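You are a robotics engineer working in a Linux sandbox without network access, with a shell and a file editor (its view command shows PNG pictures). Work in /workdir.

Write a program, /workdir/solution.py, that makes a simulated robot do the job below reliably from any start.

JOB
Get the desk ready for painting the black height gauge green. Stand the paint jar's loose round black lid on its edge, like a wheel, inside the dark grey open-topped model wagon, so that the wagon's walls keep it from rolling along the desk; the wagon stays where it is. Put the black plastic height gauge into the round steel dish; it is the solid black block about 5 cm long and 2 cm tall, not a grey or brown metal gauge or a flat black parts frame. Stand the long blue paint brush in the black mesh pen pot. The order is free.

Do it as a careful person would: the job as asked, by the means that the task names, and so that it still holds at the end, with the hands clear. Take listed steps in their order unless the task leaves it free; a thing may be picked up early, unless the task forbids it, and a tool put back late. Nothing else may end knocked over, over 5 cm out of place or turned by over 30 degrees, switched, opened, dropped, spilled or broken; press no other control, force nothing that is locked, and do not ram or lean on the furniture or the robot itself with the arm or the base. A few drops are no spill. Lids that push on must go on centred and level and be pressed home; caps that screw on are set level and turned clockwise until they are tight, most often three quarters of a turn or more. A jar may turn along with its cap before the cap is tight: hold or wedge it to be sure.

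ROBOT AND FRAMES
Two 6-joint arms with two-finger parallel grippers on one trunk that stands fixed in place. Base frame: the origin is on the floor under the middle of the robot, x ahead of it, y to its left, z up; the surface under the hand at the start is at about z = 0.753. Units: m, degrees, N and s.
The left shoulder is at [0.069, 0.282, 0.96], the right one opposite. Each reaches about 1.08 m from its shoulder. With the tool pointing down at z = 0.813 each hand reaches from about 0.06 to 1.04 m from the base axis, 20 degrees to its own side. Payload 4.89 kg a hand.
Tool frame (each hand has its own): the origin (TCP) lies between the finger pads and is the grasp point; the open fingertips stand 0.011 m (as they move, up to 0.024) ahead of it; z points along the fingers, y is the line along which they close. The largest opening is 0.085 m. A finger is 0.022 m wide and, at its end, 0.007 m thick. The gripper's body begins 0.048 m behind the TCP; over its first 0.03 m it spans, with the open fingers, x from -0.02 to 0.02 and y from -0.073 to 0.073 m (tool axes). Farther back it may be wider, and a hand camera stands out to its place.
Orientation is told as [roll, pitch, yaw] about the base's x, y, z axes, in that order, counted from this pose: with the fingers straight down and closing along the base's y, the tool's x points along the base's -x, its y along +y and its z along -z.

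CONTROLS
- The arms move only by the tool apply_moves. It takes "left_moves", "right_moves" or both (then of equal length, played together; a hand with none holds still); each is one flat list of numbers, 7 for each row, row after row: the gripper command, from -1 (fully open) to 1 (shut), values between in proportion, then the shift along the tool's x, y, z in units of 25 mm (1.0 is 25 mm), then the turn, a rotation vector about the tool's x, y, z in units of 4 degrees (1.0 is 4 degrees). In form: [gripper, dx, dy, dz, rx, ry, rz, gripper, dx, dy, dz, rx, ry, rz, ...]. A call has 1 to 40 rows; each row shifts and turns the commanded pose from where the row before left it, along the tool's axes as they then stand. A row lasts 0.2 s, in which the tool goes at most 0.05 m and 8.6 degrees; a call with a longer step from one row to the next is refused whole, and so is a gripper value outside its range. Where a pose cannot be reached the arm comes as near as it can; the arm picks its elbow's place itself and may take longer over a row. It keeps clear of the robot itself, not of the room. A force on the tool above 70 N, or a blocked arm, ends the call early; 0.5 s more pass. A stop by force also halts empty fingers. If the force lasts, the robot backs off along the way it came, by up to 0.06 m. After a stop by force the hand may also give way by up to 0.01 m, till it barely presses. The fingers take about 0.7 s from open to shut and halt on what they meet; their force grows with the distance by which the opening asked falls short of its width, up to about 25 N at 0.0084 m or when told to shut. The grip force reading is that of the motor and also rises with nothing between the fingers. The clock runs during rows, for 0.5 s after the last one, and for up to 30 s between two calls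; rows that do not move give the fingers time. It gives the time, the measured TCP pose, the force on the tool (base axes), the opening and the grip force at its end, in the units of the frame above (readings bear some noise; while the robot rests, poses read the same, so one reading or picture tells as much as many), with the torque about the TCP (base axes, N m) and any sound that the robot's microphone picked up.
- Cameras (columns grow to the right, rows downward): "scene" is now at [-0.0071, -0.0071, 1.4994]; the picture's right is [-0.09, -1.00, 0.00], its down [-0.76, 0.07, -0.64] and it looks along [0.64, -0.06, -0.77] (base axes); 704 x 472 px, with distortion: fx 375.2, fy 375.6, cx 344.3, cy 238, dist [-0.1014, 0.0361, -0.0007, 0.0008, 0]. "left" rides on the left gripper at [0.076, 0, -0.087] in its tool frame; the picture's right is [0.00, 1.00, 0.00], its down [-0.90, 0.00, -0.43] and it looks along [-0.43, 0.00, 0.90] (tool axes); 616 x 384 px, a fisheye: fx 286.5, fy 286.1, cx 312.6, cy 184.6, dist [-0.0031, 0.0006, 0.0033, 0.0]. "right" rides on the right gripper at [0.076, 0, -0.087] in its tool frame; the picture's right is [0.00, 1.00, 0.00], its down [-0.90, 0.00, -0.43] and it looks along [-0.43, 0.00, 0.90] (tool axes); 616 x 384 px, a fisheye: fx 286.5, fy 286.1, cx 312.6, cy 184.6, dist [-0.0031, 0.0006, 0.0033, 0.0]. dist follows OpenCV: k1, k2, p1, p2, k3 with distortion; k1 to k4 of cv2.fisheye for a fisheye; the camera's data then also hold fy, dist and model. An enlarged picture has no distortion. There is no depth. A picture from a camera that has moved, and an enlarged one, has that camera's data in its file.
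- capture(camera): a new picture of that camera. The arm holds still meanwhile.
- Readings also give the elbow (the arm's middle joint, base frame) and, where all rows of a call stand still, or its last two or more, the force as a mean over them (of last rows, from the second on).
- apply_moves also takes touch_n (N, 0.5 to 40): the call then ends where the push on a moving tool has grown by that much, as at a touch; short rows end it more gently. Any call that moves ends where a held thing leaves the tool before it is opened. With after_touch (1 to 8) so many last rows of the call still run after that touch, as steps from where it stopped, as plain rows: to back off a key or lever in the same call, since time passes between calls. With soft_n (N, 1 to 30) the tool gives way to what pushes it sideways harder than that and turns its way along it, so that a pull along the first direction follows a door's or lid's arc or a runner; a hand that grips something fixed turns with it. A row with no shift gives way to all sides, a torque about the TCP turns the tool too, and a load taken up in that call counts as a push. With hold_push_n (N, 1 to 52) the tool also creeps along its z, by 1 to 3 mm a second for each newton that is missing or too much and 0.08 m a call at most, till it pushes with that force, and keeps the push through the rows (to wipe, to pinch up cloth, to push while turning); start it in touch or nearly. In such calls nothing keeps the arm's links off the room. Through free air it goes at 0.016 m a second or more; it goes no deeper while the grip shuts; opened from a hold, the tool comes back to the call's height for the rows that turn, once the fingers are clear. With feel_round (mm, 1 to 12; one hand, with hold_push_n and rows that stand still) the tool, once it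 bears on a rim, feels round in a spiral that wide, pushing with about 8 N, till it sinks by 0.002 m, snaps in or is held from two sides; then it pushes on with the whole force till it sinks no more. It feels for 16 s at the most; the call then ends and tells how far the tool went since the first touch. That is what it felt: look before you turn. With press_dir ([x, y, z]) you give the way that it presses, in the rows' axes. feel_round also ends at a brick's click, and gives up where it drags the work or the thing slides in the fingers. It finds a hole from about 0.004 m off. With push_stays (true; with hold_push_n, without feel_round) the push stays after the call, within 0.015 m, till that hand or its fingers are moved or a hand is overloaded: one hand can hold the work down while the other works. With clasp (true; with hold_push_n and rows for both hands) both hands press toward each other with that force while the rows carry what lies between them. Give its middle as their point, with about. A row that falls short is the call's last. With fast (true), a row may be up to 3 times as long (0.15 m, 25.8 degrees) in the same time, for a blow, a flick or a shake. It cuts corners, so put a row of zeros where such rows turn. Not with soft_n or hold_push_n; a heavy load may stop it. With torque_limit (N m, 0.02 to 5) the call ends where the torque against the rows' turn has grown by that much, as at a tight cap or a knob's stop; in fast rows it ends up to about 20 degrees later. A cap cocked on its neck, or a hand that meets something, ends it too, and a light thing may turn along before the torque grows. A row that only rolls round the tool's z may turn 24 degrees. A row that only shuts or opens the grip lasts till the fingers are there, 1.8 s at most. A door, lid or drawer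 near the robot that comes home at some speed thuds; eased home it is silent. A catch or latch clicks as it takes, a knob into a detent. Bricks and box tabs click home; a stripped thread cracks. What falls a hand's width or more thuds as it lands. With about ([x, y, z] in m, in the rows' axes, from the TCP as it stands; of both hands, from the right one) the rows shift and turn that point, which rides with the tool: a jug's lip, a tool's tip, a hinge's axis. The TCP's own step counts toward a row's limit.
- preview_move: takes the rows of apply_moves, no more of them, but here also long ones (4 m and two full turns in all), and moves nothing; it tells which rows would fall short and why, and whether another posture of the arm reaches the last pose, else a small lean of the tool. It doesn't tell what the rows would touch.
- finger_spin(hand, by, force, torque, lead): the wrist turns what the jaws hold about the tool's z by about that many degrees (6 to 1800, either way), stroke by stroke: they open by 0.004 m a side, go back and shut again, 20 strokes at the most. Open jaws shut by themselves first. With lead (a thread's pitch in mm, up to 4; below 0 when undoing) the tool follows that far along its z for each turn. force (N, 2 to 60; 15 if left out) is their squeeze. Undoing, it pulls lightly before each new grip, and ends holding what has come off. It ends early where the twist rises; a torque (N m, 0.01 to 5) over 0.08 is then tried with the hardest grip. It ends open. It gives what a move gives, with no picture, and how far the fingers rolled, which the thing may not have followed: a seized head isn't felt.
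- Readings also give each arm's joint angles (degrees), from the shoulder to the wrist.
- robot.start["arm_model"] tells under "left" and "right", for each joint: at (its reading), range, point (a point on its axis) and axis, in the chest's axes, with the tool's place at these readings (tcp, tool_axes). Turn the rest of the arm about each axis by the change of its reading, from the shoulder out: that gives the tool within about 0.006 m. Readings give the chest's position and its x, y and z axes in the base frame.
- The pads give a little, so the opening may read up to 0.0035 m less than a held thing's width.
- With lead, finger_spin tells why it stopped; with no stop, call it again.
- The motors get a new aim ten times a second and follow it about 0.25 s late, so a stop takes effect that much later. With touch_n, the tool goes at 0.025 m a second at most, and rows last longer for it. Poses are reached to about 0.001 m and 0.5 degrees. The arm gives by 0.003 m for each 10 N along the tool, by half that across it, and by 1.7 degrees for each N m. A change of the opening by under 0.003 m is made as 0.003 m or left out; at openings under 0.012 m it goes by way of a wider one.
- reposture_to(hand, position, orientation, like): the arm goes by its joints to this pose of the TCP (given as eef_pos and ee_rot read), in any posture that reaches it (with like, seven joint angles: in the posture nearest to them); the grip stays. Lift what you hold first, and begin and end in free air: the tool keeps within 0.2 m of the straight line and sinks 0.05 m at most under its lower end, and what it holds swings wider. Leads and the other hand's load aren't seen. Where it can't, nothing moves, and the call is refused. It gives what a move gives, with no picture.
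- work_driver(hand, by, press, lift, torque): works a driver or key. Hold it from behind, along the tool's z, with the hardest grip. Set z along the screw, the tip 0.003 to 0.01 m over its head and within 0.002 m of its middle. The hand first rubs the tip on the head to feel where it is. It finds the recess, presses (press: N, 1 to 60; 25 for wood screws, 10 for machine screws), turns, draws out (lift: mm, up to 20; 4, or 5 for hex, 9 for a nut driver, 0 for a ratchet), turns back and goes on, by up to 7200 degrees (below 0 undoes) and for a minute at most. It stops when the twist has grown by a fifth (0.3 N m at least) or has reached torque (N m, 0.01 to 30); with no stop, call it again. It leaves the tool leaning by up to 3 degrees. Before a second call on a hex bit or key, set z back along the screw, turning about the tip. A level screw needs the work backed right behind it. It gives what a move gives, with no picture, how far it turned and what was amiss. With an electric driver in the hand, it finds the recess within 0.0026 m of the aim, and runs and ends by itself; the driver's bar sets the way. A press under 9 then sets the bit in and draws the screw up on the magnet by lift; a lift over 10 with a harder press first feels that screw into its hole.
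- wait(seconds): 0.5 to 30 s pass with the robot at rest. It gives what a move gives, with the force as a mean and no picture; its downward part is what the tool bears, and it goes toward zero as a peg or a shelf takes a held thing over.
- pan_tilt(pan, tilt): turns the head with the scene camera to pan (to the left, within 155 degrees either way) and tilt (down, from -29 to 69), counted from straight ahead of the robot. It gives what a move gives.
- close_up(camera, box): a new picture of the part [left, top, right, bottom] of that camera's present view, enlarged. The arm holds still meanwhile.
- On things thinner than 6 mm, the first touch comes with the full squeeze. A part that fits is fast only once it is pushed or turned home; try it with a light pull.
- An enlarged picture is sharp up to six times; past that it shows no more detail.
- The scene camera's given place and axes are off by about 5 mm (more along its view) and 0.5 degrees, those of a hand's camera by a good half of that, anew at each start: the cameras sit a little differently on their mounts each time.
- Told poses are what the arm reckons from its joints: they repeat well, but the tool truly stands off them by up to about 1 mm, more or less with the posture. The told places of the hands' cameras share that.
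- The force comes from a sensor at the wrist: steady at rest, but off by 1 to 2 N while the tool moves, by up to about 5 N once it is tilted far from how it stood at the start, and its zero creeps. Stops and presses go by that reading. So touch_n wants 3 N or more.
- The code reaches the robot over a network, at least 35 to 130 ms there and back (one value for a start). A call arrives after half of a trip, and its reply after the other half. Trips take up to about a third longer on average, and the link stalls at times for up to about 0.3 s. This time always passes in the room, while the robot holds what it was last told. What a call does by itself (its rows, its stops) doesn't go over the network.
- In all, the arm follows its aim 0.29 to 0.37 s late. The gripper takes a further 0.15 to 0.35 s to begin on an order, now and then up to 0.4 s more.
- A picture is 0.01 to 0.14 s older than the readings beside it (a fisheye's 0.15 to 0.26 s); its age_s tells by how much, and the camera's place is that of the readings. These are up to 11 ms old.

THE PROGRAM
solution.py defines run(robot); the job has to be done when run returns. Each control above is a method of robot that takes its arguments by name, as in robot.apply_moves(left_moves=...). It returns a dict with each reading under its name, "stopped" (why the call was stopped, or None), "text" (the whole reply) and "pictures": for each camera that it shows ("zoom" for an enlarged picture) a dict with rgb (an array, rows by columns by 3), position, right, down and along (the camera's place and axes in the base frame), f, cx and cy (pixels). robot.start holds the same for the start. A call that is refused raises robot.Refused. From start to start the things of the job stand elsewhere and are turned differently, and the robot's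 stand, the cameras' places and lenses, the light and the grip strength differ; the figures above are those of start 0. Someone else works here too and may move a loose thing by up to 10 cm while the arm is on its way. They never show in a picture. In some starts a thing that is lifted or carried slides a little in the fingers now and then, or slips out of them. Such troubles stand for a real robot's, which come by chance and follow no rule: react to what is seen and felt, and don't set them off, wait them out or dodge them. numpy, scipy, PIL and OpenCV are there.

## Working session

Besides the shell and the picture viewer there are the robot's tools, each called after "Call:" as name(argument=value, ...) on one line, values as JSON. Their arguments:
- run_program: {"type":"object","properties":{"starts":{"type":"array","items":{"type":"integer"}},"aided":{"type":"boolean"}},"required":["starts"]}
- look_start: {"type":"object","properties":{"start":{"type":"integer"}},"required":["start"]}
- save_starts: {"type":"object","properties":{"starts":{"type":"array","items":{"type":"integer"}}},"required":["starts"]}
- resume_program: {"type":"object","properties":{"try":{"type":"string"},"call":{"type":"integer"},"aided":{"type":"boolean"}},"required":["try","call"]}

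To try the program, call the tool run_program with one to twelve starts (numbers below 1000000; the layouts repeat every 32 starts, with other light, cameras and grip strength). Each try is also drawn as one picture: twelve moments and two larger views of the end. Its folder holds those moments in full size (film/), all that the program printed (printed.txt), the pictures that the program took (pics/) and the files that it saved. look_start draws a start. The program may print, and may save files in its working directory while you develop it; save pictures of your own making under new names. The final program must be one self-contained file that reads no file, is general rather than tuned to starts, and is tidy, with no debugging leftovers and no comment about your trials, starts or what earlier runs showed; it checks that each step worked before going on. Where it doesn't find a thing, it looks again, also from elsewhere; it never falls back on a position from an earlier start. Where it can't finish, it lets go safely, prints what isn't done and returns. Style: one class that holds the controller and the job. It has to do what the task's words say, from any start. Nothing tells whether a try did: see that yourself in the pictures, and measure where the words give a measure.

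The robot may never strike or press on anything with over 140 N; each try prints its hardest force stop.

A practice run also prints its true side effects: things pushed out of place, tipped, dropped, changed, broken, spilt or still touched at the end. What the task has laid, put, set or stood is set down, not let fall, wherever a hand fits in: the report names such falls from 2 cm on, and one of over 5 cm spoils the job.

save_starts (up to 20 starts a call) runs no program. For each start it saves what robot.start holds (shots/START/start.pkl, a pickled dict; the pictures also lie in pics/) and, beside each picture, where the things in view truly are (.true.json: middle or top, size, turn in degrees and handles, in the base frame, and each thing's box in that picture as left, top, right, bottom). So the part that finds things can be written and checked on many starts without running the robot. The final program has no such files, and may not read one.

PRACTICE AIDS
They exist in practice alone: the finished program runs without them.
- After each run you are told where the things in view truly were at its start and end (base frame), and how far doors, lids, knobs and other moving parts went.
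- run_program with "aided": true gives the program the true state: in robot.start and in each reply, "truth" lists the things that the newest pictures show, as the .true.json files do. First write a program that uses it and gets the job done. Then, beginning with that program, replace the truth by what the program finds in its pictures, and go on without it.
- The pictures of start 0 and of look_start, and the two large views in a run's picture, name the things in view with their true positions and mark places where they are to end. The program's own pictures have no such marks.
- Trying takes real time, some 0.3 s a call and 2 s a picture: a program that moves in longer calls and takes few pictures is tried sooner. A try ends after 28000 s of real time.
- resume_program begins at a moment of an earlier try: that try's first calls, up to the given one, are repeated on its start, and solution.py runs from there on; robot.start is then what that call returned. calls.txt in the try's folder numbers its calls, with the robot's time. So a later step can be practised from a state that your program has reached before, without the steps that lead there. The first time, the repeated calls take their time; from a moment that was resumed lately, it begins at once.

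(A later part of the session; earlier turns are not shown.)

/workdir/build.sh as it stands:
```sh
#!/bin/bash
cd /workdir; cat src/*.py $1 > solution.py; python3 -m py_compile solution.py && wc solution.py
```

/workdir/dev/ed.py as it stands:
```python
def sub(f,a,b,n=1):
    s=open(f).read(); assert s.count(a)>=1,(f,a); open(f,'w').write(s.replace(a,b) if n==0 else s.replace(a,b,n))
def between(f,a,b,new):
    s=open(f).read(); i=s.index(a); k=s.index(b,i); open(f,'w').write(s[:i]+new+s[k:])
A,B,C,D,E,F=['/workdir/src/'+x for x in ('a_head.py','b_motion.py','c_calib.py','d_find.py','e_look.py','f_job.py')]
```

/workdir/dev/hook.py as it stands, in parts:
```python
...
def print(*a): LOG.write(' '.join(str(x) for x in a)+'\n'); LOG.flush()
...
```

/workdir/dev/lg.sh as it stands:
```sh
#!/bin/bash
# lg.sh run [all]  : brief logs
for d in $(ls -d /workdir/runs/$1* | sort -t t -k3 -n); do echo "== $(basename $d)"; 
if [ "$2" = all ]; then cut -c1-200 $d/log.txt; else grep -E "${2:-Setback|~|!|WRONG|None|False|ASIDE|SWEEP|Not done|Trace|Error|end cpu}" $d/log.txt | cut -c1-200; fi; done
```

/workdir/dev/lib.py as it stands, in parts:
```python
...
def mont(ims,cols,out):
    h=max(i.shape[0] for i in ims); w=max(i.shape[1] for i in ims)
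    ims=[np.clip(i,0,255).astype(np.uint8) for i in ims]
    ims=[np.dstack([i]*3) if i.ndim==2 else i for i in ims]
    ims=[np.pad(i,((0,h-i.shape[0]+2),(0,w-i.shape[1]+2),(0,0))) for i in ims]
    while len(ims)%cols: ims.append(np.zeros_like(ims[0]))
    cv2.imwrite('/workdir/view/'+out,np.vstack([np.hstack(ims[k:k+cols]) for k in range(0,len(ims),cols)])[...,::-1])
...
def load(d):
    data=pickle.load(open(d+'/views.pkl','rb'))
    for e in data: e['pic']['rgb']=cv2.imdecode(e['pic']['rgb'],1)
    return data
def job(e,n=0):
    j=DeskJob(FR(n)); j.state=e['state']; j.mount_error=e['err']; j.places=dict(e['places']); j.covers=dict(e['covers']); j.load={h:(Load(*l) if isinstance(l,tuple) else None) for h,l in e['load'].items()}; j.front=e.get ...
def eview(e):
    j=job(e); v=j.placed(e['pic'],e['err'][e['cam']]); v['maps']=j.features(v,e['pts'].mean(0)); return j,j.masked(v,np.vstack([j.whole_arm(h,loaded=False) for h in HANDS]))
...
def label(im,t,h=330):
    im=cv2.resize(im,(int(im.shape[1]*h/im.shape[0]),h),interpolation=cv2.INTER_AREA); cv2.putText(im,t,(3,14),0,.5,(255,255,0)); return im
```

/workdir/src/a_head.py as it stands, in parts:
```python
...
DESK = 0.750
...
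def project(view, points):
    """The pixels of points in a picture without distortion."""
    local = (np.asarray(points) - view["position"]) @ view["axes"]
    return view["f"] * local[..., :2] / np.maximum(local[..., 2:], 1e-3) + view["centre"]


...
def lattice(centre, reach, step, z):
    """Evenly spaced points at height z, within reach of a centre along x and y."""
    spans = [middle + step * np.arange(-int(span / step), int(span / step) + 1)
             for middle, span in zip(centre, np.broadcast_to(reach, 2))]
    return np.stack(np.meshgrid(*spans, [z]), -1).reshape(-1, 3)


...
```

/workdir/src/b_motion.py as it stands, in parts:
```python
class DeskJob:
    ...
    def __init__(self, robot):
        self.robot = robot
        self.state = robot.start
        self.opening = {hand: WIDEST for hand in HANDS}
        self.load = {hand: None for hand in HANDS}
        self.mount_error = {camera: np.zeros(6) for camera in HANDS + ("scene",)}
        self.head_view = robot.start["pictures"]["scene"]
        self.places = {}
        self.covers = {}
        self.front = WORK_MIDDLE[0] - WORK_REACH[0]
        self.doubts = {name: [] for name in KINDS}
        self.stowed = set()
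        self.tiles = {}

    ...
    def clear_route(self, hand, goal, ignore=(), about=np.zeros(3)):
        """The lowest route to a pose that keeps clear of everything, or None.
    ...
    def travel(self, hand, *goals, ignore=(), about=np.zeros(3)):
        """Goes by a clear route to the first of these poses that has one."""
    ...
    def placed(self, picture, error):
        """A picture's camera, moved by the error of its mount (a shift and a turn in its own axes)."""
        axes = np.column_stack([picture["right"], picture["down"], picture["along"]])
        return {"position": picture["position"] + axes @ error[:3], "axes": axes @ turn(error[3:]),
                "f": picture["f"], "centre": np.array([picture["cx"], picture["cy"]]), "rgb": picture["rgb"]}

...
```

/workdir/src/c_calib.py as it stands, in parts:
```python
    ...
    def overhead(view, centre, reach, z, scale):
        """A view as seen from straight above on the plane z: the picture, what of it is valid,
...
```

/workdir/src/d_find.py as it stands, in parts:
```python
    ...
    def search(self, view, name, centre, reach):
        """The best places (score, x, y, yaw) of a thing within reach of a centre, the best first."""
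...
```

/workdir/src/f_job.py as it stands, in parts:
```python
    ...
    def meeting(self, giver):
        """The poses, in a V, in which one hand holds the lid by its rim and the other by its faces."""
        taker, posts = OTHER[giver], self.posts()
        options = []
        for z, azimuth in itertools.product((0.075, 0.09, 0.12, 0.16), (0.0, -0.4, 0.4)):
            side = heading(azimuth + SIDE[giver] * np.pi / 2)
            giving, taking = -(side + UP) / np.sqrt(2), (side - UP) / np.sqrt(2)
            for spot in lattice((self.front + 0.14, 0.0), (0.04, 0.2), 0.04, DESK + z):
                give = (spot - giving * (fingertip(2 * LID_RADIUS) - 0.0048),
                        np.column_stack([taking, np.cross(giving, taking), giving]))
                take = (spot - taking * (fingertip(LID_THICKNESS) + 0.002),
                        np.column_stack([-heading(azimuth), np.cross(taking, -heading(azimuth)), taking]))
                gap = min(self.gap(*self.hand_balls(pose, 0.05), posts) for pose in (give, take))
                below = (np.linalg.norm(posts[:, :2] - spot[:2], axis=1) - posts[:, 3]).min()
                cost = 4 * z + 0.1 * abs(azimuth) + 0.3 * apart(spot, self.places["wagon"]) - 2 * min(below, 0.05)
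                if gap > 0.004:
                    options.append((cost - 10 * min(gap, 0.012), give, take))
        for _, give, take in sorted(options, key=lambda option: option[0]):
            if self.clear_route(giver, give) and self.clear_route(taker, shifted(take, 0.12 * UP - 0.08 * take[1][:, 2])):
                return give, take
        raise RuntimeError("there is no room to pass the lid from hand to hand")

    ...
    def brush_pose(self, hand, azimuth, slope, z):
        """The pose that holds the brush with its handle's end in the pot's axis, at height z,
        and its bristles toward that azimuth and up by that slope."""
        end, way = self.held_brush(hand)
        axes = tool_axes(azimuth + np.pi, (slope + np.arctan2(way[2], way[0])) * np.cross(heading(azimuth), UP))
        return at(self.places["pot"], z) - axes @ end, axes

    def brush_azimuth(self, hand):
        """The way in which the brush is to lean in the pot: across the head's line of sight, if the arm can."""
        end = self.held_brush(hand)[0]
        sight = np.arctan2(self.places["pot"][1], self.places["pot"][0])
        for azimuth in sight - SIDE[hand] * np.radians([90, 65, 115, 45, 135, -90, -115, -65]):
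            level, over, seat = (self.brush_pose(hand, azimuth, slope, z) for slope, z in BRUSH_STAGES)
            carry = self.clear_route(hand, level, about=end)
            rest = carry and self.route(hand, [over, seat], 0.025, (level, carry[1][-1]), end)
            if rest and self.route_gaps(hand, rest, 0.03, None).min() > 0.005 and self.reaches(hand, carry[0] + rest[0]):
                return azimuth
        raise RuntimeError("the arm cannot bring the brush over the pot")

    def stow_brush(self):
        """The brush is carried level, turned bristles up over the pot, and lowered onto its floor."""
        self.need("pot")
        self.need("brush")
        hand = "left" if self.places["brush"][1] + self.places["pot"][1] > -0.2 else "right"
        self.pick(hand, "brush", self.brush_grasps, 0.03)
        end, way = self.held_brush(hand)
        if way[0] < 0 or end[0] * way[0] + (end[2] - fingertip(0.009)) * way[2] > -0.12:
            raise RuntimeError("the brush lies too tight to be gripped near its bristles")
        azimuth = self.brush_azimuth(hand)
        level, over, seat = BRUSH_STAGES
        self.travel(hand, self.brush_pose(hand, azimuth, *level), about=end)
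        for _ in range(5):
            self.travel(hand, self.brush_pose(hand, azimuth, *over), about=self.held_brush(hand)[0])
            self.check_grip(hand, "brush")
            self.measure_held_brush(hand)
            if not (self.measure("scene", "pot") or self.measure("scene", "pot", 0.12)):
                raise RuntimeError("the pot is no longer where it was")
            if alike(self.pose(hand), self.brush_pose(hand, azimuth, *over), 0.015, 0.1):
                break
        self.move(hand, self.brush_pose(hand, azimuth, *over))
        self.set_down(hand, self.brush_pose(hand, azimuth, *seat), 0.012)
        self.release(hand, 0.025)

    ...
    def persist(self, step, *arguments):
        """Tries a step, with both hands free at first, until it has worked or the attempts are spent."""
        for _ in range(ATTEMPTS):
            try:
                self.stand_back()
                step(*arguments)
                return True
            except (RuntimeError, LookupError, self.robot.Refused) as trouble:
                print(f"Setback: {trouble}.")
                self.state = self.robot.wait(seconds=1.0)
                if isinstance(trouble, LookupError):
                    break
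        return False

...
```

```bash
cd /workdir && python3 - <<'E'
exec(open('/workdir/dev/ed.py').read())
sub(B,"        self.stowed = set()\n","        self.handled, self.stowed = set(), set()\n")
sub(F,"carry = self.clear_route(hand, level, about=end)","carry = self.clear_route(hand, level)")
sub(F,"self.travel(hand, self.brush_pose(hand, azimuth, *level), about=end)","self.travel(hand, self.brush_pose(hand, azimuth, *level))")
sub(F,"np.radians([90, 65, 115, 45, 135, -90, -115, -65])","np.radians([75, 90, 55, 115, 40, -75, -90, -55])")
sub(F,"lattice((self.front + 0.14, 0.0), (0.04, 0.2), 0.04, DESK + z)","lattice((self.front + 0.16, 0.0), (0.04, 0.2), 0.04, DESK + z)")
E
./build.sh "dev/hook.py dev/x_drop.py"
```

```text
 1320  8366 73376 solution.py
```

Call:
run_program(starts=[0,3,4,5,7,8,9,10], aided=true)

```text
start 0: the program ran to its end; ended at 440 s after 383 calls; force stops 0; side effects: black height gauge was let fall 5 cm into its place; picture: runs/012_start0/film.png
truly, at the start (base frame, m): green paint lid middle [0.382, 0.0, 0.755], turned -90.0 degrees; open wagon floor top [0.597, 0.081, 0.765], turned -3.0 degrees; black height gauge middle [0.72, -0.07, 0.763], turned 57.0 degrees; dish top [0.504, -0.324, 0.764], turned -31.0 degrees; art brush middle [0.475, 0.19, 0.755], turned -165.0 degrees; pen pot middle [0.517, 0.343, 0.799], turned -153.0 degrees; tweezers middle [0.703, 0.234, 0.757], turned -58.0 degrees; tweezers leg middle [0.705, 0.239, 0.757], turned to -0.0 degrees (shut 0.0, open 5.0); sprue offcut middle [0.502, -0.309, 0.765], turned -11.0 degrees; desk lamp head middle [0.966, 0.179, 1.17], turned to -0.0 degrees (shut -25.0, open 50.0); sprue offcut middle [0.505, -0.339, 0.765], turned 4.0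 degrees; steel parts dish middle [0.504, -0.324, 0.771], turned -31.0 degrees; cross screwdriver middle [0.82, 0.41, 0.765], turned -4.0 degrees; open wagon middle [0.597, 0.081, 0.767], turned -3.0 degrees; model shunter middle [0.71, -0.535, 0.794], turned -90.0 degrees; small screwdriver middle [0.74, 0.555, 0.754], turned 28.0 degrees
truly, at the end (base frame, m): green paint lid middle [0.598, 0.081, 0.781], turned -3.0 degrees; open wagon floor top [0.597, 0.081, 0.765], turned -3.0 degrees; black height gauge middle [0.479, -0.292, 0.773], turned 76.0 degrees; dish top [0.504, -0.324, 0.764], turned -31.0 degrees; art brush middle [0.608, 0.256, 0.806], turned -37.0 degrees; pen pot middle [0.517, 0.343, 0.799], turned -153.0 degrees; sprue offcut middle [0.505, -0.339, 0.765], turned 4.0 degrees
truly, parts that move: tweezers leg turns from 0 (shut) to 5 (open) degrees: -0 at the start, -0 to -0 on the way, -0 at the end; desk lamp head turns from -25 (shut) to 50 (open) degrees: -0 at the start, -0 to -0 on the way, -0 at the end; keyboard fn key slides from 0 (shut) to 4 (open) mm: -0 at the start, -0 to -0 on the way, -0 at the end; keyboard second alt key slides from 0 (shut) to 4 (open) mm: -0 at the start, -0 to -0 on the way, -0 at the end; open wagon axle turns from 0 (shut) to 360 (open) degrees: 2.4 at the start, 2.4 to 2.4 on the way, 2.4 at the end

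start 3: the program ran to its end; ended at 347 s after 341 calls; force stops 0; side effects: gauge was dropped, not set down; black height gauge was let fall 6 cm into its place; picture: runs/012_start3/film.png
truly, at the start (base frame, m): green paint lid middle [0.382, 0.0, 0.755], turned -90.0 degrees; open wagon floor top [0.497, 0.074, 0.765], turned 23.0 degrees; black height gauge middle [0.662, -0.202, 0.763], turned 107.0 degrees; dish top [0.485, -0.323, 0.764], turned -55.0 degrees; art brush middle [0.441, 0.188, 0.755], turned -25.0 degrees; pen pot middle [0.599, 0.448, 0.799], turned -29.0 degrees; tweezers middle [0.703, 0.234, 0.757], turned -58.0 degrees; tweezers leg middle [0.705, 0.239, 0.757], turned to -0.0 degrees (shut 0.0, open 5.0); green paint jar middle [0.555, -0.136, 0.77], turned 136.0 degrees; open wagon middle [0.497, 0.074, 0.767], turned 23.0 degrees; steel parts dish middle [0.485, -0.323, 0.771], turned -55.0 degrees; sprue offcut middle [0.48, -0.337, 0.765], turned -20.0 degrees; cross screwdriver middle [0.82, 0.41, 0.765], turned -4.0 degrees
truly, at the end (base frame, m): green paint lid middle [0.475, 0.06, 0.781], turned -161.0 degrees; open wagon floor top [0.497, 0.074, 0.765], turned 23.0 degrees; black height gauge middle [0.58, -0.247, 0.758], turned 150.0 degrees; dish top [0.485, -0.323, 0.764], turned -55.0 degrees; art brush middle [0.622, 0.43, 0.847], turned -39.0 degrees; pen pot middle [0.599, 0.448, 0.799], turned -29.0 degrees; sprue offcut middle [0.48, -0.337, 0.765], turned -20.0 degrees; steel parts dish middle [0.485, -0.323, 0.771], turned -55.0 degrees
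truly, parts that move: tweezers leg turns from 0 (shut) to 5 (open) degrees: -0 at the start, -0 to -0 on the way, -0 at the end; keyboard down arrow key slides from 0 (shut) to 4 (open) mm: -0 at the start, -0 to -0 on the way, -0 at the end; keyboard back arrow key slides from 0 (shut) to 4 (open) mm: -0 at the start, -0 to -0 on the way, -0 at the end; keyboard forward arrow key slides from 0 (shut) to 4 (open) mm: -0 at the start, -0 to -0 on the way, -0 at the end; keyboard second ctrl key slides from 0 (shut) to 4 (open) mm: -0 at the start, -0 to -0 on the way, -0 at the end; speed knob turns from 0 (shut) to 270 (open) degrees: 0 at the start, 0 to 0 on the way, 0 at the end; number pad one key slides from 0 (shut) to 3 (open) mm: -0 at the start, -0 to -0 on the way, -0 at the end; ink pad lid turns from 0 (shut) to 178 (open) degrees: 178 at the start, 178 to 178 on the way, 178 at the end

start 4: the program ran to its end; ended at 476 s after 454 calls; force stops 0; side effects: none; picture: runs/012_start4/film.png
truly, at the start (base frame, m): green paint lid middle [0.332, -0.05, 0.755], turned -90.0 degrees; open wagon floor top [0.462, -0.093, 0.765], turned -59.0 degrees; black height gauge middle [0.615, -0.205, 0.763], turned 62.0 degrees; dish top [0.503, -0.529, 0.764], turned -14.0 degrees; art brush middle [0.354, 0.354, 0.755], turned -72.0 degrees; pen pot middle [0.562, 0.433, 0.799], turned -13.0 degrees; open wagon middle [0.462, -0.093, 0.767], turned -59.0 degrees; steel parts dish middle [0.503, -0.529, 0.771], turned -14.0 degrees; desk lamp head middle [0.916, 0.129, 1.17], turned to -0.0 degrees (shut -25.0, open 50.0); tweezers middle [0.653, 0.184, 0.757], turned -58.0 degrees; model shunter middle [0.66, -0.585, 0.794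], turned -90.0 degrees; green paint jar middle [0.564, -0.03, 0.77], turned 126.0 degrees; tweezers leg middle [0.655, 0.189, 0.757], turned to -0.0 degrees (shut 0.0, open 5.0); zip bag middle [0.763, -0.152, 0.754], its own corners [[0.736, -0.129, 0.753], [0.744, -0.181, 0.754], [0.789, -0.174, 0.754], [0.782, -0.122, 0.753]], 100% lying open; leaflet bag middle [0.782, -0.169, 0.753], its own corners [[0.742, -0.127, 0.753], [0.737, -0.205, 0.753], [0.821, -0.21, 0.753], [0.826, -0.132, 0.753]], 100% lying open
truly, at the end (base frame, m): green paint lid middle [0.462, -0.095, 0.781], turned 120.0 degrees; open wagon floor top [0.462, -0.093, 0.765], turned -59.0 degrees; black height gauge middle [0.466, -0.439, 0.759], turned -12.0 degrees; dish top [0.503, -0.529, 0.764], turned -14.0 degrees; art brush middle [0.584, 0.411, 0.846], turned -39.0 degrees; pen pot middle [0.562, 0.433, 0.799], turned -13.0 degrees
truly, parts that move: desk lamp head turns from -25 (shut) to 50 (open) degrees: -0 at the start, -0 to -0 on the way, -0 at the end; tweezers leg turns from 0 (shut) to 5 (open) degrees: -0 at the start, -0 to -0 on the way, -0 at the end; speed knob turns from 0 (shut) to 270 (open) degrees: 0 at the start, 0 to 0 on the way, 0 at the end; direction slider slides from 0 (shut) to 18 (open) mm: 18 at the start, 18 to 18 on the way, 18 at the end; throttle power key slides from 0 (shut) to 2 (open) mm: -0 at the start, -0 to -0 on the way, -0 at the end; keyboard forward arrow key slides from 0 (shut) to 4 (open) mm: -0 at the start, -0 to -0 on the way, -0 at the end; keyboard down arrow key slides from 0 (shut) to 4 (open) mm: -0 at the start, -0 to -0 on the way, -0 at the end; keyboard back arrow key slides from 0 (shut) to 4 (open) mm: -0 at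 the start, -0 to -0 on the way, -0 at the end

start 5: the program ran to its end; ended at 624 s after 554 calls; force stops 0; side effects: pen pot was pushed out of place; picture: runs/012_start5/film.png
truly, at the start (base frame, m): green paint lid middle [0.382, 0.0, 0.755], turned -90.0 degrees; open wagon floor top [0.451, 0.251, 0.765], turned 40.0 degrees; black height gauge middle [0.772, -0.2, 0.763], turned 101.0 degrees; dish top [0.502, -0.324, 0.764], turned 132.0 degrees; art brush middle [0.434, 0.357, 0.755], turned -22.0 degrees; pen pot middle [0.582, 0.272, 0.799], turned -95.0 degrees; open wagon middle [0.451, 0.251, 0.767], turned 40.0 degrees; sprue offcut middle [0.506, -0.31, 0.765], turned 167.0 degrees; green paint jar middle [0.599, 0.062, 0.77], turned -51.0 degrees; steel parts dish middle [0.502, -0.324, 0.771], turned 132.0 degrees; tweezers middle [0.703, 0.234, 0.757], turned -58.0 degrees; tweezers leg middle [0.705, 0.239, 0.757], turned to -0.0 degrees (shut 0.0, open 5.0); studded height gauge middle [0.766, -0.016, 0.759], turned -82.0 degrees; scratched height gauge middle [0.745, 0.019, 0.759], turned 180.0 degrees; zip bag middle [0.813, -0.102, 0.754], its own corners [[0.786, -0.079, 0.753], [0.794, -0.131, 0.754], [0.839, -0.124, 0.754], [0.832, -0.073, 0.753]], 100% lying open; grey height gauge middle [0.786, 0.026, 0.76], turned -53.0 degrees
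truly, at the end (base frame, m): green paint lid middle [0.452, 0.251, 0.781], turned -139.0 degrees; open wagon floor top [0.451, 0.251, 0.765], turned 40.0 degrees; black height gauge middle [0.47, -0.314, 0.774], turned 75.0 degrees; dish top [0.502, -0.324, 0.764], turned 132.0 degrees; art brush middle [0.579, 0.295, 0.846], turned -43.0 degrees; pen pot middle [0.555, 0.316, 0.799], turned -71.0 degrees
truly, parts that move: tweezers leg turns from 0 (shut) to 5 (open) degrees: -0 at the start, -0 to -0 on the way, -0 at the end; keyboard back arrow key slides from 0 (shut) to 4 (open) mm: -0 at the start, -0 to -0 on the way, -0 at the end; keyboard down arrow key slides from 0 (shut) to 4 (open) mm: -0 at the start, -0 to -0 on the way, -0 at the end; keyboard second ctrl key slides from 0 (shut) to 4 (open) mm: -0 at the start, -0 to -0 on the way, -0 at the end; keyboard forward arrow key slides from 0 (shut) to 4 (open) mm: -0 at the start, -0 to -0 on the way, -0 at the end; keyboard menu key slides from 0 (shut) to 4 (open) mm: -0 at the start, -0 to -0 on the way, -0 at the end; keyboard fn key slides from 0 (shut) to 4 (open) mm: -0 at the start, -0 to -0 on the way, -0 at the end; keyboard up arrow key slides from 0 (shut) to 4 (open) mm: -0 at the start, -0 to -0 on the way, -0 at the end

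start 7: the program ran to its end; ended at 403 s after 333 calls; force stops 0; side effects: none; picture: runs/012_start7/film.png
truly, at the start (base frame, m): green paint lid middle [0.432, 0.05, 0.755], turned -90.0 degrees; open wagon floor top [0.613, 0.12, 0.765], turned -172.0 degrees; black height gauge middle [0.774, -0.186, 0.763], turned 34.0 degrees; dish top [0.499, -0.392, 0.764], turned -55.0 degrees; art brush middle [0.512, 0.13, 0.755], turned -86.0 degrees; pen pot middle [0.625, 0.413, 0.799], turned -25.0 degrees; green paint jar middle [0.468, -0.143, 0.77], turned -43.0 degrees; steel parts dish middle [0.499, -0.392, 0.771], turned -55.0 degrees; sprue offcut middle [0.494, -0.406, 0.765], turned -20.0 degrees; model shunter middle [0.76, -0.485, 0.794], turned -90.0 degrees; open wagon middle [0.613, 0.12, 0.767], turned -172.0 degrees; zip bag middle [0.863, -0.052, 0.754], its own corners [[0.836, -0.029, 0.753], [0.844, -0.081, 0.754], [0.889, -0.074, 0.754], [0.882, -0.023, 0.753]], 100% lying open; leaflet bag middle [0.882, -0.069, 0.753], its own corners [[0.842, -0.027, 0.753], [0.837, -0.105, 0.753], [0.921, -0.11, 0.753], [0.926, -0.033, 0.753]], 100% lying open
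truly, at the end (base frame, m): green paint lid middle [0.643, 0.124, 0.781], turned 8.0 degrees; open wagon floor top [0.617, 0.12, 0.765], turned -172.0 degrees; black height gauge middle [0.471, -0.38, 0.773], turned 75.0 degrees; dish top [0.499, -0.392, 0.764], turned -55.0 degrees; art brush middle [0.643, 0.387, 0.847], turned -43.0 degrees; pen pot middle [0.625, 0.413, 0.799], turned -25.0 degrees; steel parts dish middle [0.499, -0.392, 0.771], turned -55.0 degrees
truly, parts that move: tweezers leg turns from 0 (shut) to 5 (open) degrees: -0 at the start, -0 to -0 on the way, -0 at the end; keyboard second ctrl key slides from 0 (shut) to 4 (open) mm: -0 at the start, -0 to -0 on the way, -0 at the end; keyboard back arrow key slides from 0 (shut) to 4 (open) mm: -0 at the start, -0 to -0 on the way, -0 at the end; keyboard menu key slides from 0 (shut) to 4 (open) mm: -0 at the start, -0 to -0 on the way, -0 at the end; keyboard down arrow key slides from 0 (shut) to 4 (open) mm: -0 at the start, -0 to -0 on the way, -0 at the end; keyboard fn key slides from 0 (shut) to 4 (open) mm: -0 at the start, -0 to -0 on the way, -0 at the end; keyboard forward arrow key slides from 0 (shut) to 4 (open) mm: -0 at the start, -0 to -0 on the way, -0 at the end; keyboard second alt key slides from 0 (shut) to 4 (open) mm: -0 at the start, -0 to -0 on the way, -0 at the end

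start 8: the program ran to its end; ended at 282 s after 202 calls; force stops 0; side effects: none; picture: runs/012_start8/film.png
truly, at the start (base frame, m): green paint lid middle [0.382, 0.05, 0.755], turned -90.0 degrees; open wagon floor top [0.42, 0.223, 0.765], turned -115.0 degrees; black height gauge middle [0.691, -0.075, 0.763], turned -22.0 degrees; dish top [0.578, -0.475, 0.764], turned 63.0 degrees; art brush middle [0.439, 0.448, 0.755], turned -17.0 degrees; pen pot middle [0.593, 0.469, 0.799], turned -1.0 degrees; green paint jar middle [0.466, -0.183, 0.77], turned 71.0 degrees; tweezers middle [0.703, 0.284, 0.757], turned -58.0 degrees; tweezers leg middle [0.705, 0.289, 0.757], turned to -0.0 degrees (shut 0.0, open 5.0); small screwdriver middle [0.74, 0.605, 0.754], turned 28.0 degrees; rubber stamp middle [0.585, 0.69, 0.788], turned -90.0 degrees; open wagon middle [0.42, 0.223, 0.767], turned -115.0 degrees; cross screwdriver middle [0.82, 0.46, 0.765], turned -4.0 degrees; pencil middle [0.86, 0.425, 0.754], turned 1.0 degrees
truly, at the end (base frame, m): green paint lid middle [0.422, 0.22, 0.781], turned 65.0 degrees; open wagon floor top [0.42, 0.223, 0.765], turned -115.0 degrees; black height gauge middle [0.587, -0.505, 0.774], turned 14.0 degrees; dish top [0.578, -0.475, 0.764], turned 63.0 degrees; art brush middle [0.619, 0.454, 0.847], turned -36.0 degrees; pen pot middle [0.593, 0.469, 0.799], turned -1.0 degrees
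truly, parts that move: tweezers leg turns from 0 (shut) to 5 (open) degrees: -0 at the start, -0 to -0 on the way, -0 at the end; keyboard second alt key slides from 0 (shut) to 4 (open) mm: -0 at the start, -0 to -0 on the way, -0 at the end; speed knob turns from 0 (shut) to 270 (open) degrees: 0 at the start, 0 to 0 on the way, 0 at the end; direction slider slides from 0 (shut) to 18 (open) mm: 18 at the start, 18 to 18 on the way, 18 at the end; throttle power key slides from 0 (shut) to 2 (open) mm: -0 at the start, -0 to -0 on the way, -0 at the end; keyboard second ctrl key slides from 0 (shut) to 4 (open) mm: -0 at the start, -0 to -0 on the way, -0 at the end; keyboard back arrow key slides from 0 (shut) to 4 (open) mm: -0 at the start, -0 to -0 on the way, -0 at the end; keyboard menu key slides from 0 (shut) to 4 (open) mm: -0 at the start, -0 to -0 on the way, -0 at the end

start 9: the program ran to its end; ended at 363 s after 420 calls; force stops 0; side effects: none; picture: runs/012_start9/film.png
truly, at the start (base frame, m): green paint lid middle [0.382, 0.0, 0.755], turned -90.0 degrees; open wagon floor top [0.489, 0.135, 0.765], turned -56.0 degrees; black height gauge middle [0.741, -0.146, 0.763], turned -27.0 degrees; dish top [0.499, -0.442, 0.764], turned 145.0 degrees; art brush middle [0.444, 0.378, 0.755], turned 4.0 degrees; pen pot middle [0.617, 0.422, 0.799], turned 83.0 degrees; green paint jar middle [0.602, -0.091, 0.77], turned 60.0 degrees; tweezers middle [0.703, 0.234, 0.757], turned -58.0 degrees; desk lamp head middle [0.966, 0.179, 1.17], turned to -0.0 degrees (shut -25.0, open 50.0); tweezers leg middle [0.705, 0.239, 0.757], turned to -0.0 degrees (shut 0.0, open 5.0); open wagon middle [0.489, 0.135, 0.767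], turned -56.0 degrees; sprue offcut middle [0.499, -0.428, 0.765], turned -180.0 degrees; studded height gauge middle [0.766, -0.016, 0.759], turned -82.0 degrees; zip bag middle [0.813, -0.102, 0.754], its own corners [[0.786, -0.079, 0.753], [0.794, -0.131, 0.754], [0.839, -0.124, 0.754], [0.832, -0.073, 0.753]], 100% lying open; steel parts dish middle [0.499, -0.442, 0.771], turned 145.0 degrees; scratched height gauge middle [0.745, 0.019, 0.759], turned 180.0 degrees
truly, at the end (base frame, m): green paint lid middle [0.49, 0.133, 0.781], turned -55.0 degrees; open wagon floor top [0.489, 0.134, 0.765], turned -56.0 degrees; black height gauge middle [0.741, -0.147, 0.762], turned -27.0 degrees; dish top [0.499, -0.442, 0.764], turned 145.0 degrees; art brush middle [0.641, 0.405, 0.847], turned -37.0 degrees; pen pot middle [0.617, 0.422, 0.799], turned 83.0 degrees; sprue offcut middle [0.499, -0.428, 0.765], turned -180.0 degrees; sprue offcut middle [0.5, -0.458, 0.765], turned 165.0 degrees; steel parts dish middle [0.499, -0.442, 0.771], turned 145.0 degrees
truly, parts that move: desk lamp head turns from -25 (shut) to 50 (open) degrees: -0 at the start, -0 to -0 on the way, -0 at the end; tweezers leg turns from 0 (shut) to 5 (open) degrees: -0 at the start, -0 to -0 on the way, -0 at the end; keyboard fn key slides from 0 (shut) to 4 (open) mm: -0 at the start, -0 to -0 on the way, -0 at the end; keyboard second alt key slides from 0 (shut) to 4 (open) mm: -0 at the start, -0 to -0 on the way, -0 at the end; keyboard menu key slides from 0 (shut) to 4 (open) mm: -0 at the start, -0 to -0 on the way, -0 at the end; keyboard second ctrl key slides from 0 (shut) to 4 (open) mm: -0 at the start, -0 to -0 on the way, -0 at the end; keyboard back arrow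 key slides from 0 (shut) to 4 (open) mm: -0 at the start, -0 to -0 on the way, -0 at the end; speed knob turns from 0 (shut) to 270 (open) degrees: 0 at the start, 0 to 0 on the way, 0 at the end

start 10: the program ran to its end; ended at 254 s after 184 calls; force stops 0; side effects: none; picture: runs/012_start10/film.png
truly, at the start (base frame, m): green paint lid middle [0.432, 0.0, 0.755], turned -90.0 degrees; open wagon floor top [0.507, -0.077, 0.765], turned 3.0 degrees; black height gauge middle [0.875, -0.232, 0.763], turned -170.0 degrees; dish top [0.578, -0.511, 0.764], turned 92.0 degrees; art brush middle [0.576, 0.166, 0.755], turned -128.0 degrees; pen pot middle [0.656, 0.385, 0.799], turned -41.0 degrees; green paint jar middle [0.62, -0.278, 0.77], turned 137.0 degrees; open wagon middle [0.507, -0.077, 0.767], turned 3.0 degrees; tweezers middle [0.753, 0.234, 0.757], turned -58.0 degrees; tweezers leg middle [0.755, 0.239, 0.757], turned to -0.0 degrees (shut 0.0, open 5.0)
truly, at the end (base frame, m): green paint lid middle [0.51, -0.077, 0.781], turned -177.0 degrees; open wagon floor top [0.507, -0.077, 0.765], turned 3.0 degrees; black height gauge middle [0.592, -0.536, 0.774], turned -150.0 degrees; dish top [0.578, -0.511, 0.764], turned 92.0 degrees; art brush middle [0.678, 0.365, 0.847], turned -41.0 degrees; pen pot middle [0.656, 0.385, 0.799], turned -41.0 degrees
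truly, parts that move: tweezers leg turns from 0 (shut) to 5 (open) degrees: -0 at the start, -0 to -0 on the way, -0 at the end; keyboard second ctrl key slides from 0 (shut) to 4 (open) mm: -0 at the start, -0 to -0 on the way, -0 at the end; keyboard back arrow key slides from 0 (shut) to 4 (open) mm: -0 at the start, -0 to -0 on the way, -0 at the end; keyboard menu key slides from 0 (shut) to 4 (open) mm: -0 at the start, -0 to -0 on the way, -0 at the end; keyboard down arrow key slides from 0 (shut) to 4 (open) mm: -0 at the start, -0 to -0 on the way, -0 at the end; keyboard fn key slides from 0 (shut) to 4 (open) mm: -0 at the start, -0 to -0 on the way, -0 at the end; keyboard second shift key slides from 0 (shut) to 4 (open) mm: -0 at the start, -0 to -0 on the way, -0 at the end; keyboard forward arrow key slides from 0 (shut) to 4 (open) mm: -0 at the start, -0 to -0 on the way, -0 at the end
```

```bash
cd /workdir; dev/lg.sh 012 "DROP|Setback|!|WRONG|False|ASIDE|SWEEP|Not done|Trace|Error|~ truth|see .* wheel [0-9]" | cut -c1-150 | sed 's/Setback: //' | grep -v "forced drop"
```

```text
== 012_start0
[104 134s] DROP gauge [ 0.474 -0.29   0.834] lean 0
[152 179s] DROP brush [0.617 0.255 0.89 ] lean 0
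[163 190s] see scene brush 0.77 (0.656 0.273 293) err +48.0 +16.8 -30 WRONG
[164 190s] check brush scene False
[167 196s] check brush left False
the brush is not where the head saw it.
[183 214s] see scene brush 0.78 (0.656 0.273 292) err +48.0 +17.1 -31 WRONG
[184 214s] check brush scene False
[187 219s] check brush left False
the brush is not where the head saw it.
[202 236s] see scene brush 0.78 (0.652 0.286 293) err +43.6 +30.0 -30 WRONG
[203 236s] check brush scene False
[206 241s] check brush left False
the brush is not where the head saw it.
[221 258s] see scene brush 0.77 (0.650 0.285 294) err +42.1 +29.1 -29 WRONG
[222 258s] check brush scene False
[225 263s] check brush left False
the brush is not where the head saw it.
[240 279s] see scene brush 0.76 (0.651 0.286 293) err +42.5 +29.7 -30 WRONG
[241 279s] check brush scene False
[244 284s] check brush left False
the brush is not where the head saw it.
[256 301s] check brush scene False
[259 304s] check brush left False
[267 307s] see scene brush 0.80 (0.650 0.285 294) err +41.9 +28.7 -29 WRONG
[268 307s] check brush scene False
[271 312s] check brush left False
the brush is not where the head saw it.
[286 329s] see scene brush 0.80 (0.650 0.285 293) err +41.9 +29.2 -30 WRONG
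[287 329s] check brush scene False
[290 334s] check brush left False
the brush is not where the head saw it.
[305 350s] see scene brush 0.79 (0.652 0.286 293) err +44.1 +30.2 -30 WRONG
[306 350s] check brush scene False
[309 355s] check brush left False
the brush is not where the head saw it.
[324 372s] see scene brush 0.79 (0.651 0.285 293) err +42.5 +29.5 -30 WRONG
[325 372s] check brush scene False
[328 377s] check brush left False
the brush is not where the head saw it.
[343 393s] see scene brush 0.70 (0.637 0.317 115) err +29.4 +60.5 +152 WRONG
[344 393s] check brush scene False
[347 398s] check brush left False
the brush is not where the head saw it.
[362 412s] see scene brush 0.78 (0.650 0.285 294) err +42.0 +29.4 -29 WRONG
[363 412s] check brush scene False
[366 417s] check brush left False
the brush is not where the head saw it.
[378 434s] check brush scene False
[381 437s] check brush left False
Not done: the brush is not in the pot.
== 012_start3
[9 5s] see scene pot 1.01 (0.597 0.436 0) err -1.6 -12.1 +0 WRONG
[73 94s] DROP wheel [0.531 0.089 0.838] lean 0
[109 133s] DROP gauge [ 0.592 -0.245  0.834] lean 0
[124 143s] check gauge scene False
[127 151s] check gauge right False
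the right hand has no room to work.
[142 157s] check gauge scene False
[145 164s] check gauge right False
the right hand has no room to work.
[159 170s] check gauge scene False
[162 177s] check gauge right False
the right hand has no room to work.
[176 182s] check gauge scene False
[179 190s] check gauge right False
the right hand has no room to work.
[193 195s] check gauge scene False
[196 202s] check gauge right False
the right hand has no room to work.
[237 262s] check gauge scene False
[240 266s] check gauge right False
[251 270s] check gauge scene False
[254 277s] check gauge right False
the right hand has no room to work.
[266 282s] check gauge scene False
[269 288s] check gauge right False
the right hand has no room to work.
[281 293s] check gauge scene False
[284 300s] check gauge right False
the right hand has no room to work.
[296 305s] check gauge scene False
[299 311s] check gauge right False
the right hand has no room to work.
[311 316s] check gauge scene False
[314 322s] check gauge right False
the right hand has no room to work.
[326 328s] check gauge scene False
[329 334s] check gauge right False
the right hand has no room to work.
[335 339s] check gauge scene False
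[338 343s] check gauge right False
Not done: the gauge is not in the dish.
== 012_start4
[9 5s] see scene pot 0.97 (0.565 0.420 0) err +2.5 -12.7 +0 WRONG
[90 106s] DROP wheel [ 0.462 -0.093  0.831] lean 0
[140 159s] DROP gauge [ 0.516 -0.47   0.834] lean 0
[159 170s] check gauge scene False
[162 179s] check gauge right False
the right hand has no room to work.
[177 186s] check gauge scene False
[180 194s] check gauge right False
the right hand has no room to work.
[194 199s] check gauge scene False
[197 207s] check gauge right False
the right hand has no room to work.
[211 212s] check gauge scene False
[214 220s] check gauge right False
the right hand has no room to work.
[228 226s] check gauge scene False
[231 233s] check gauge right False
the right hand has no room to work.
[266 276s] DROP brush [0.57  0.423 1.004] lean 74
[281 288s] check brush scene False
[284 295s] check brush left False
[302 321s] DROP brush [0.671 0.331 0.86 ] lean 0
[317 332s] check brush scene False
[320 339s] check brush left False
[350 390s] check gauge scene False
[353 394s] check gauge right False
[364 397s] check gauge scene False
[367 404s] check gauge right False
the right hand has no room to work.
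[379 409s] check gauge scene False
[382 416s] check gauge right False
the right hand has no room to work.
[394 421s] check gauge scene False
[397 428s] check gauge right False
the right hand has no room to work.
[409 433s] check gauge scene False
[412 439s] check gauge right False
the right hand has no room to work.
[424 445s] check gauge scene False
[427 451s] check gauge right False
the right hand has no room to work.
[439 457s] check gauge scene False
[442 463s] check gauge right False
the right hand has no room to work.
[448 469s] check gauge scene False
[451 473s] check gauge right False
Not done: the gauge is not in the dish.
== 012_start5
[63 73s] DROP lid [0.386 0.009 0.792] lean 2
[80 83s] check lid scene False
[83 91s] check lid left False
[112 140s] DROP wheel [0.476 0.241 0.84 ] lean 16
[129 148s] check lid scene False
[132 157s] check lid left False
[263 269s] DROP gauge [ 0.761 -0.206  0.834] lean 1
[278 278s] check gauge scene False
[281 286s] check gauge right False
   ~ truth 287 pick>line_up>travel black height gauge [0.751, -0.212, 0.763] -> [0.752, -0.147, 0.763] 98.0 0
the gauge is not where the head saw it.
[301 301s] check gauge scene False
[304 308s] check gauge right False
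[351 381s] DROP brush [0.666 0.171 0.896] lean 3
[362 392s] see scene brush 0.83 (0.710 0.201 277) err +50.4 +21.5 -32 WRONG
[363 392s] check brush scene False
[366 397s] check brush left False
the brush is not where the head saw it.
[382 414s] see scene brush 0.80 (0.711 0.200 276) err +50.6 +21.5 -33 WRONG
[383 414s] check brush scene False
[386 420s] check brush left False
the brush is not where the head saw it.
[401 436s] see scene brush 0.70 (0.705 0.237 99) err +45.1 +58.1 +150 WRONG
[402 436s] check brush scene False
[405 441s] check brush left False
the brush is not where the head saw it.
[420 456s] see scene brush 0.82 (0.708 0.200 276) err +48.5 +21.1 -33 WRONG
[421 456s] check brush scene False
[424 462s] check brush left False
the brush is not where the head saw it.
[439 478s] see scene brush 0.72 (0.705 0.236 98) err +45.2 +57.0 +149 WRONG
[440 478s] check brush scene False
[443 483s] check brush left False
the brush is not where the head saw it.
[455 498s] check brush scene False
[458 502s] check brush left False
[466 505s] check brush scene False
[469 510s] check brush left False
[474 513s] SWEEP brush
   ~ truth 480 pick>line_up>travel art brush [0.66, 0.179, 0.807] -> [0.666, 0.185, 0.805] -56.0 28
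   ~ truth 480 pick>line_up>travel pen pot [0.582, 0.272, 0.799] -> [0.584, 0.282, 0.799] -89.0 0
[481 525s] see left brush 0.74 (0.652 0.204 304) err -13.8 +19.0 -0 WRONG
   ~ truth 483 pick>line_up>travel art brush [0.666, 0.185, 0.805] -> [0.656, 0.208, 0.804] -56.0 28
   ~ truth 483 pick>line_up>travel pen pot [0.584, 0.282, 0.799] -> [0.569, 0.302, 0.799] -80.0 0
[484 526s] see left brush 0.73 (0.645 0.225 302) err -11.5 +17.2 -2 WRONG
   ~ truth 486 pick>line_up>travel art brush [0.656, 0.208, 0.804] -> [0.641, 0.23, 0.757] -63.0 108
   ~ truth 486 pick>line_up>travel pen pot [0.569, 0.302, 0.799] -> [0.555, 0.316, 0.799] -71.0 0
[509 556s] DROP brush [0.562 0.306 1.004] lean 75
[520 568s] check brush scene False
[523 572s] check brush left False
== 012_start7
   ! stopped 90 stow_lid>line_up>travel stopped in row 4 (left hand): the held thing left the tool; the comman [[0.6118, 0.1192, 0.8385]] t 103.7
the left hand stopped: stopped in row 4 (left hand): the held thing left the tool; the commanded pose is now the measured one.
[140 156s] DROP gauge [ 0.699 -0.227  0.834] lean 0
[155 165s] check gauge scene False
[158 173s] check gauge right False
the gauge is not where the head saw it.
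[192 188s] check gauge scene False
[195 202s] check gauge right False
   ~ truth 206 stow_gauge>pick>grip black height gauge [0.696, -0.213, 0.762] -> [0.7, -0.218, 0.763] 38.0 57
   ~ truth 227 pick>line_up>travel art brush [0.512, 0.13, 0.755] -> [0.542, 0.218, 0.755] -81.0 0
the brush is not where the head saw it.
[238 262s] check brush scene False
[241 267s] check brush left False
   ~ truth 256 _run_code>stow_brush>travel green paint lid [0.634, 0.123, 0.781] -> [0.643, 0.124, 0.781] 8.0 90
   ~ truth 256 _run_code>stow_brush>travel open wagon floor [0.613, 0.12, 0.765] -> [0.617, 0.12, 0.765] -172.0 None
   ! stopped 256 _run_code>stow_brush>travel stopped in row 11 (left hand): the held thing left the tool; the comma [[0.6398, 0.261, 0.8898]] t 289.2
the left hand stopped: stopped in row 11 (left hand): the held thing left the tool; the commanded pose is now the measured one.
[267 300s] check brush scene False
[270 306s] check brush left False
[288 333s] DROP brush [0.638 0.217 0.889] lean 0
[299 344s] check brush scene False
[302 349s] check brush left False
== 012_start8
[60 74s] DROP lid [0.41  0.088 0.803] lean 13
[76 85s] check lid scene False
[79 94s] check lid left False
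   ~ truth 128 pick>line_up>travel black height gauge [0.691, -0.075, 0.763] -> [0.706, -0.146, 0.763] -24.0 0
the gauge is not where the head saw it.
[141 174s] check gauge scene False
[144 182s] check gauge right False
[168 225s] see scene gauge 0.69 (0.573 -0.496 22) err -13.6 +8.9 +8 WRONG
[201 280s] see scene gauge 0.75 (0.573 -0.496 12) err -13.5 +8.7 -2 WRONG
== 012_start9
[104 131s] DROP gauge [ 0.739 -0.146  0.803] lean 0
[132 140s] see scene gauge 0.80 (0.782 0.418 168) err +40.6 +565.0 +15 WRONG
[133 140s] check gauge scene False
[136 152s] check gauge right False
the right hand has no room to work.
[164 159s] see scene gauge 0.79 (0.782 0.418 167) err +40.7 +565.1 +14 WRONG
[165 159s] check gauge scene False
[168 171s] check gauge right False
the right hand has no room to work.
[195 176s] see scene gauge 0.80 (0.782 0.418 167) err +40.8 +565.0 +14 WRONG
[196 176s] check gauge scene False
[199 188s] check gauge right False
the right hand has no room to work.
[226 193s] see scene gauge 0.79 (0.782 0.418 167) err +40.6 +565.1 +14 WRONG
[227 193s] check gauge scene False
[230 205s] check gauge right False
the right hand has no room to work.
[257 210s] see scene gauge 0.80 (0.782 0.418 167) err +40.6 +565.0 +14 WRONG
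[258 210s] check gauge scene False
[261 222s] check gauge right False
the right hand has no room to work.
[288 227s] see scene gauge 0.79 (0.782 0.418 167) err +40.5 +565.1 +14 WRONG
[316 286s] check gauge scene False
[319 290s] check gauge right False
[329 293s] see scene gauge 0.85 (0.782 0.418 167) err +40.6 +565.0 +14 WRONG
[330 293s] check gauge scene False
[333 299s] check gauge right False
the right hand has no room to work.
[344 304s] see scene gauge 0.84 (0.781 0.418 166) err +40.4 +565.2 +13 WRONG
[345 304s] check gauge scene False
[348 309s] check gauge right False
the right hand has no room to work.
[359 314s] see scene gauge 0.85 (0.781 0.418 167) err +40.1 +565.3 +14 WRONG
[360 314s] check gauge scene False
[363 320s] check gauge right False
the right hand has no room to work.
[374 325s] see scene gauge 0.86 (0.781 0.418 168) err +40.4 +565.2 +15 WRONG
[375 325s] check gauge scene False
[378 330s] check gauge right False
the right hand has no room to work.
[389 335s] see scene gauge 0.85 (0.781 0.418 167) err +40.2 +565.2 +14 WRONG
[390 335s] check gauge scene False
[393 341s] check gauge right False
the right hand has no room to work.
[404 346s] see scene gauge 0.85 (0.782 0.418 167) err +40.6 +565.1 +14 WRONG
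[405 346s] check gauge scene False
[408 351s] check gauge right False
the right hand has no room to work.
[414 356s] check gauge scene False
[417 360s] check gauge right False
Not done: the gauge is not in the dish.
== 012_start10
[138 183s] DROP brush [0.71  0.261 0.889] lean 0
[150 194s] check brush scene False
[153 200s] check brush left False
```

```bash
cd /workdir/dev; grep -E "see .* gauge|shut|feel" ../runs/012_start9/log.txt | head -12 | cut -c1-120; cat > t_s5.py <<'E'
from lib import *
ims=[]
def crop(e,p,r,txt):
    j=job(e); v=j.placed(e['pic'],e['err'][e['cam']]); px=project(v,np.array(p)); s=int(r*v['f']/np.linalg.norm(np.array(p)-v['position']))
    im=cv2.getRectSubPix(v['rgb'],(2*s,2*s),tuple(map(float,px))); return label(im,txt,300)
def inview(e,p,m=30):
    j=job(e); v=j.placed(e['pic'],e['err'][e['cam']]); px=project(v,np.array(p)); h,w=v['rgb'].shape[:2]
    return m<px[0]<w-m and m<px[1]<h-m
if __name__=='__main__':
  for run,lo,hi,p,r in (('012_start9',105,131,(0.741,-0.147,0.762),0.06),('012_start9',132,132,(0.782,0.418,0.76),0.07),('012_start3',120,127,(0.58,-0.247,0.758),0.06),('012_start4',155,162,(0.466,-0.439,0.759),0.06),('012_start0',163,173,(0.608,0.256,0.806),0.16)):
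    es=[e for e in load('/workdir/runs/'+run) if lo<=e['call']<=hi and inview(e,p)]
    es.sort(key=lambda e:-e['pic']['f']/np.linalg.norm(np.array(p)-e['pic']['position']))
    for e in es[:3 if 'start0' in run else 2]: ims.append(crop(e,p,r,'%s %d %s'%(run[9:],e['call'],e['cam'])))
  mont(ims,4,'s.png')
E
python3 t_s5.py
```

```text
[44 38s] see scene gauge 0.95 (0.734 -0.145 154) err -6.6 +1.0 +1
[51 56s] feel right short 4.7 [ 3.830e-01 -4.000e-04  7.703e-01]
[53 60s] shut right 0.032
[63 76s] feel left short 0.8 [0.5284 0.2185 0.8431]
[64 78s] shut left 0.0109
[75 98s] feel left short 6.8 [0.4887 0.1359 0.8063]
[89 105s] see scene gauge 0.95 (0.734 -0.145 154) err -6.8 +1.2 +1
[94 114s] see right gauge 0.89 (0.739 -0.146 154) err -2.4 -0.4 +1
[97 122s] feel right short 5.0 [ 0.7388 -0.1463  0.7758]
[99 124s] shut right 0.0195
[132 140s] see scene gauge 0.80 (0.782 0.418 168) err +40.6 +565.0 +15 WRONG
[133 140s] see scene gauge None 
```

View /workdir/view/s.png

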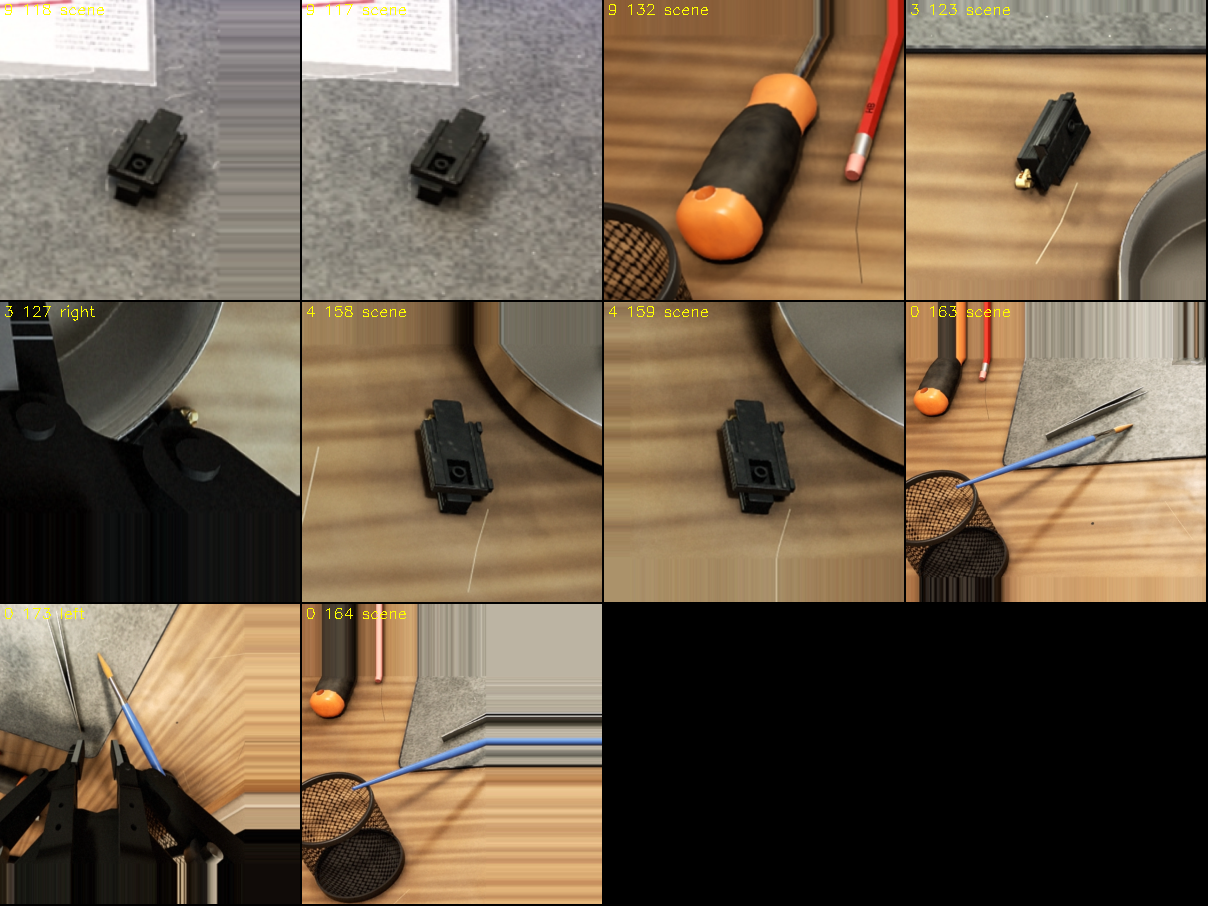

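```bash
cd /workdir/dev; cat > t_s6.py <<'E'
from t_s5 import *
ims=[]
for e in load('/workdir/runs/012_start9'):
    p=(0.741,-0.147,0.762)
    if (105<=e['call']<=131 or e['call']==89) and inview(e,p):
        j,v=eview(e); m=j.search(v,'gauge',p,0.03)
        print(e['call'],e['stack'][-3:],e['pts'].mean(0),np.round(m[0],3) if m else None)
        if e['call'] in (89,117):
            for k in ('solid','black'):
                o=j.overhead({**v,'rgb':np.dstack([np.nan_to_num(v['maps'][k])*255]*3)},p,0.06,0.762,0.0004)[0]; ims.append(o)
            ims.append(j.overhead(v,p,0.06,0.762,0.0004)[0])
mont(ims,3,'s.png')
E
python3 t_s6.py
```

```text
89 ['scan', 'measure', 'view'] [ 0.7351 -0.1454  0.763 ] [ 0.946  0.734 -0.145  2.688]
111 ['scan', 'tile', 'view'] [0.62 0.   0.75] [ 0.802  0.736 -0.145  2.61 ]
112 ['scan', 'tile', 'view'] [ 0.62 -0.36  0.75] [ 0.798  0.736 -0.146  2.57 ]
117 ['scan', 'tile', 'view'] [ 0.745 -0.25   0.75 ] [ 0.813  0.735 -0.146  2.63 ]
118 ['scan', 'tile', 'view'] [0.745 0.    0.75 ] [ 0.809  0.736 -0.146  2.614]
```

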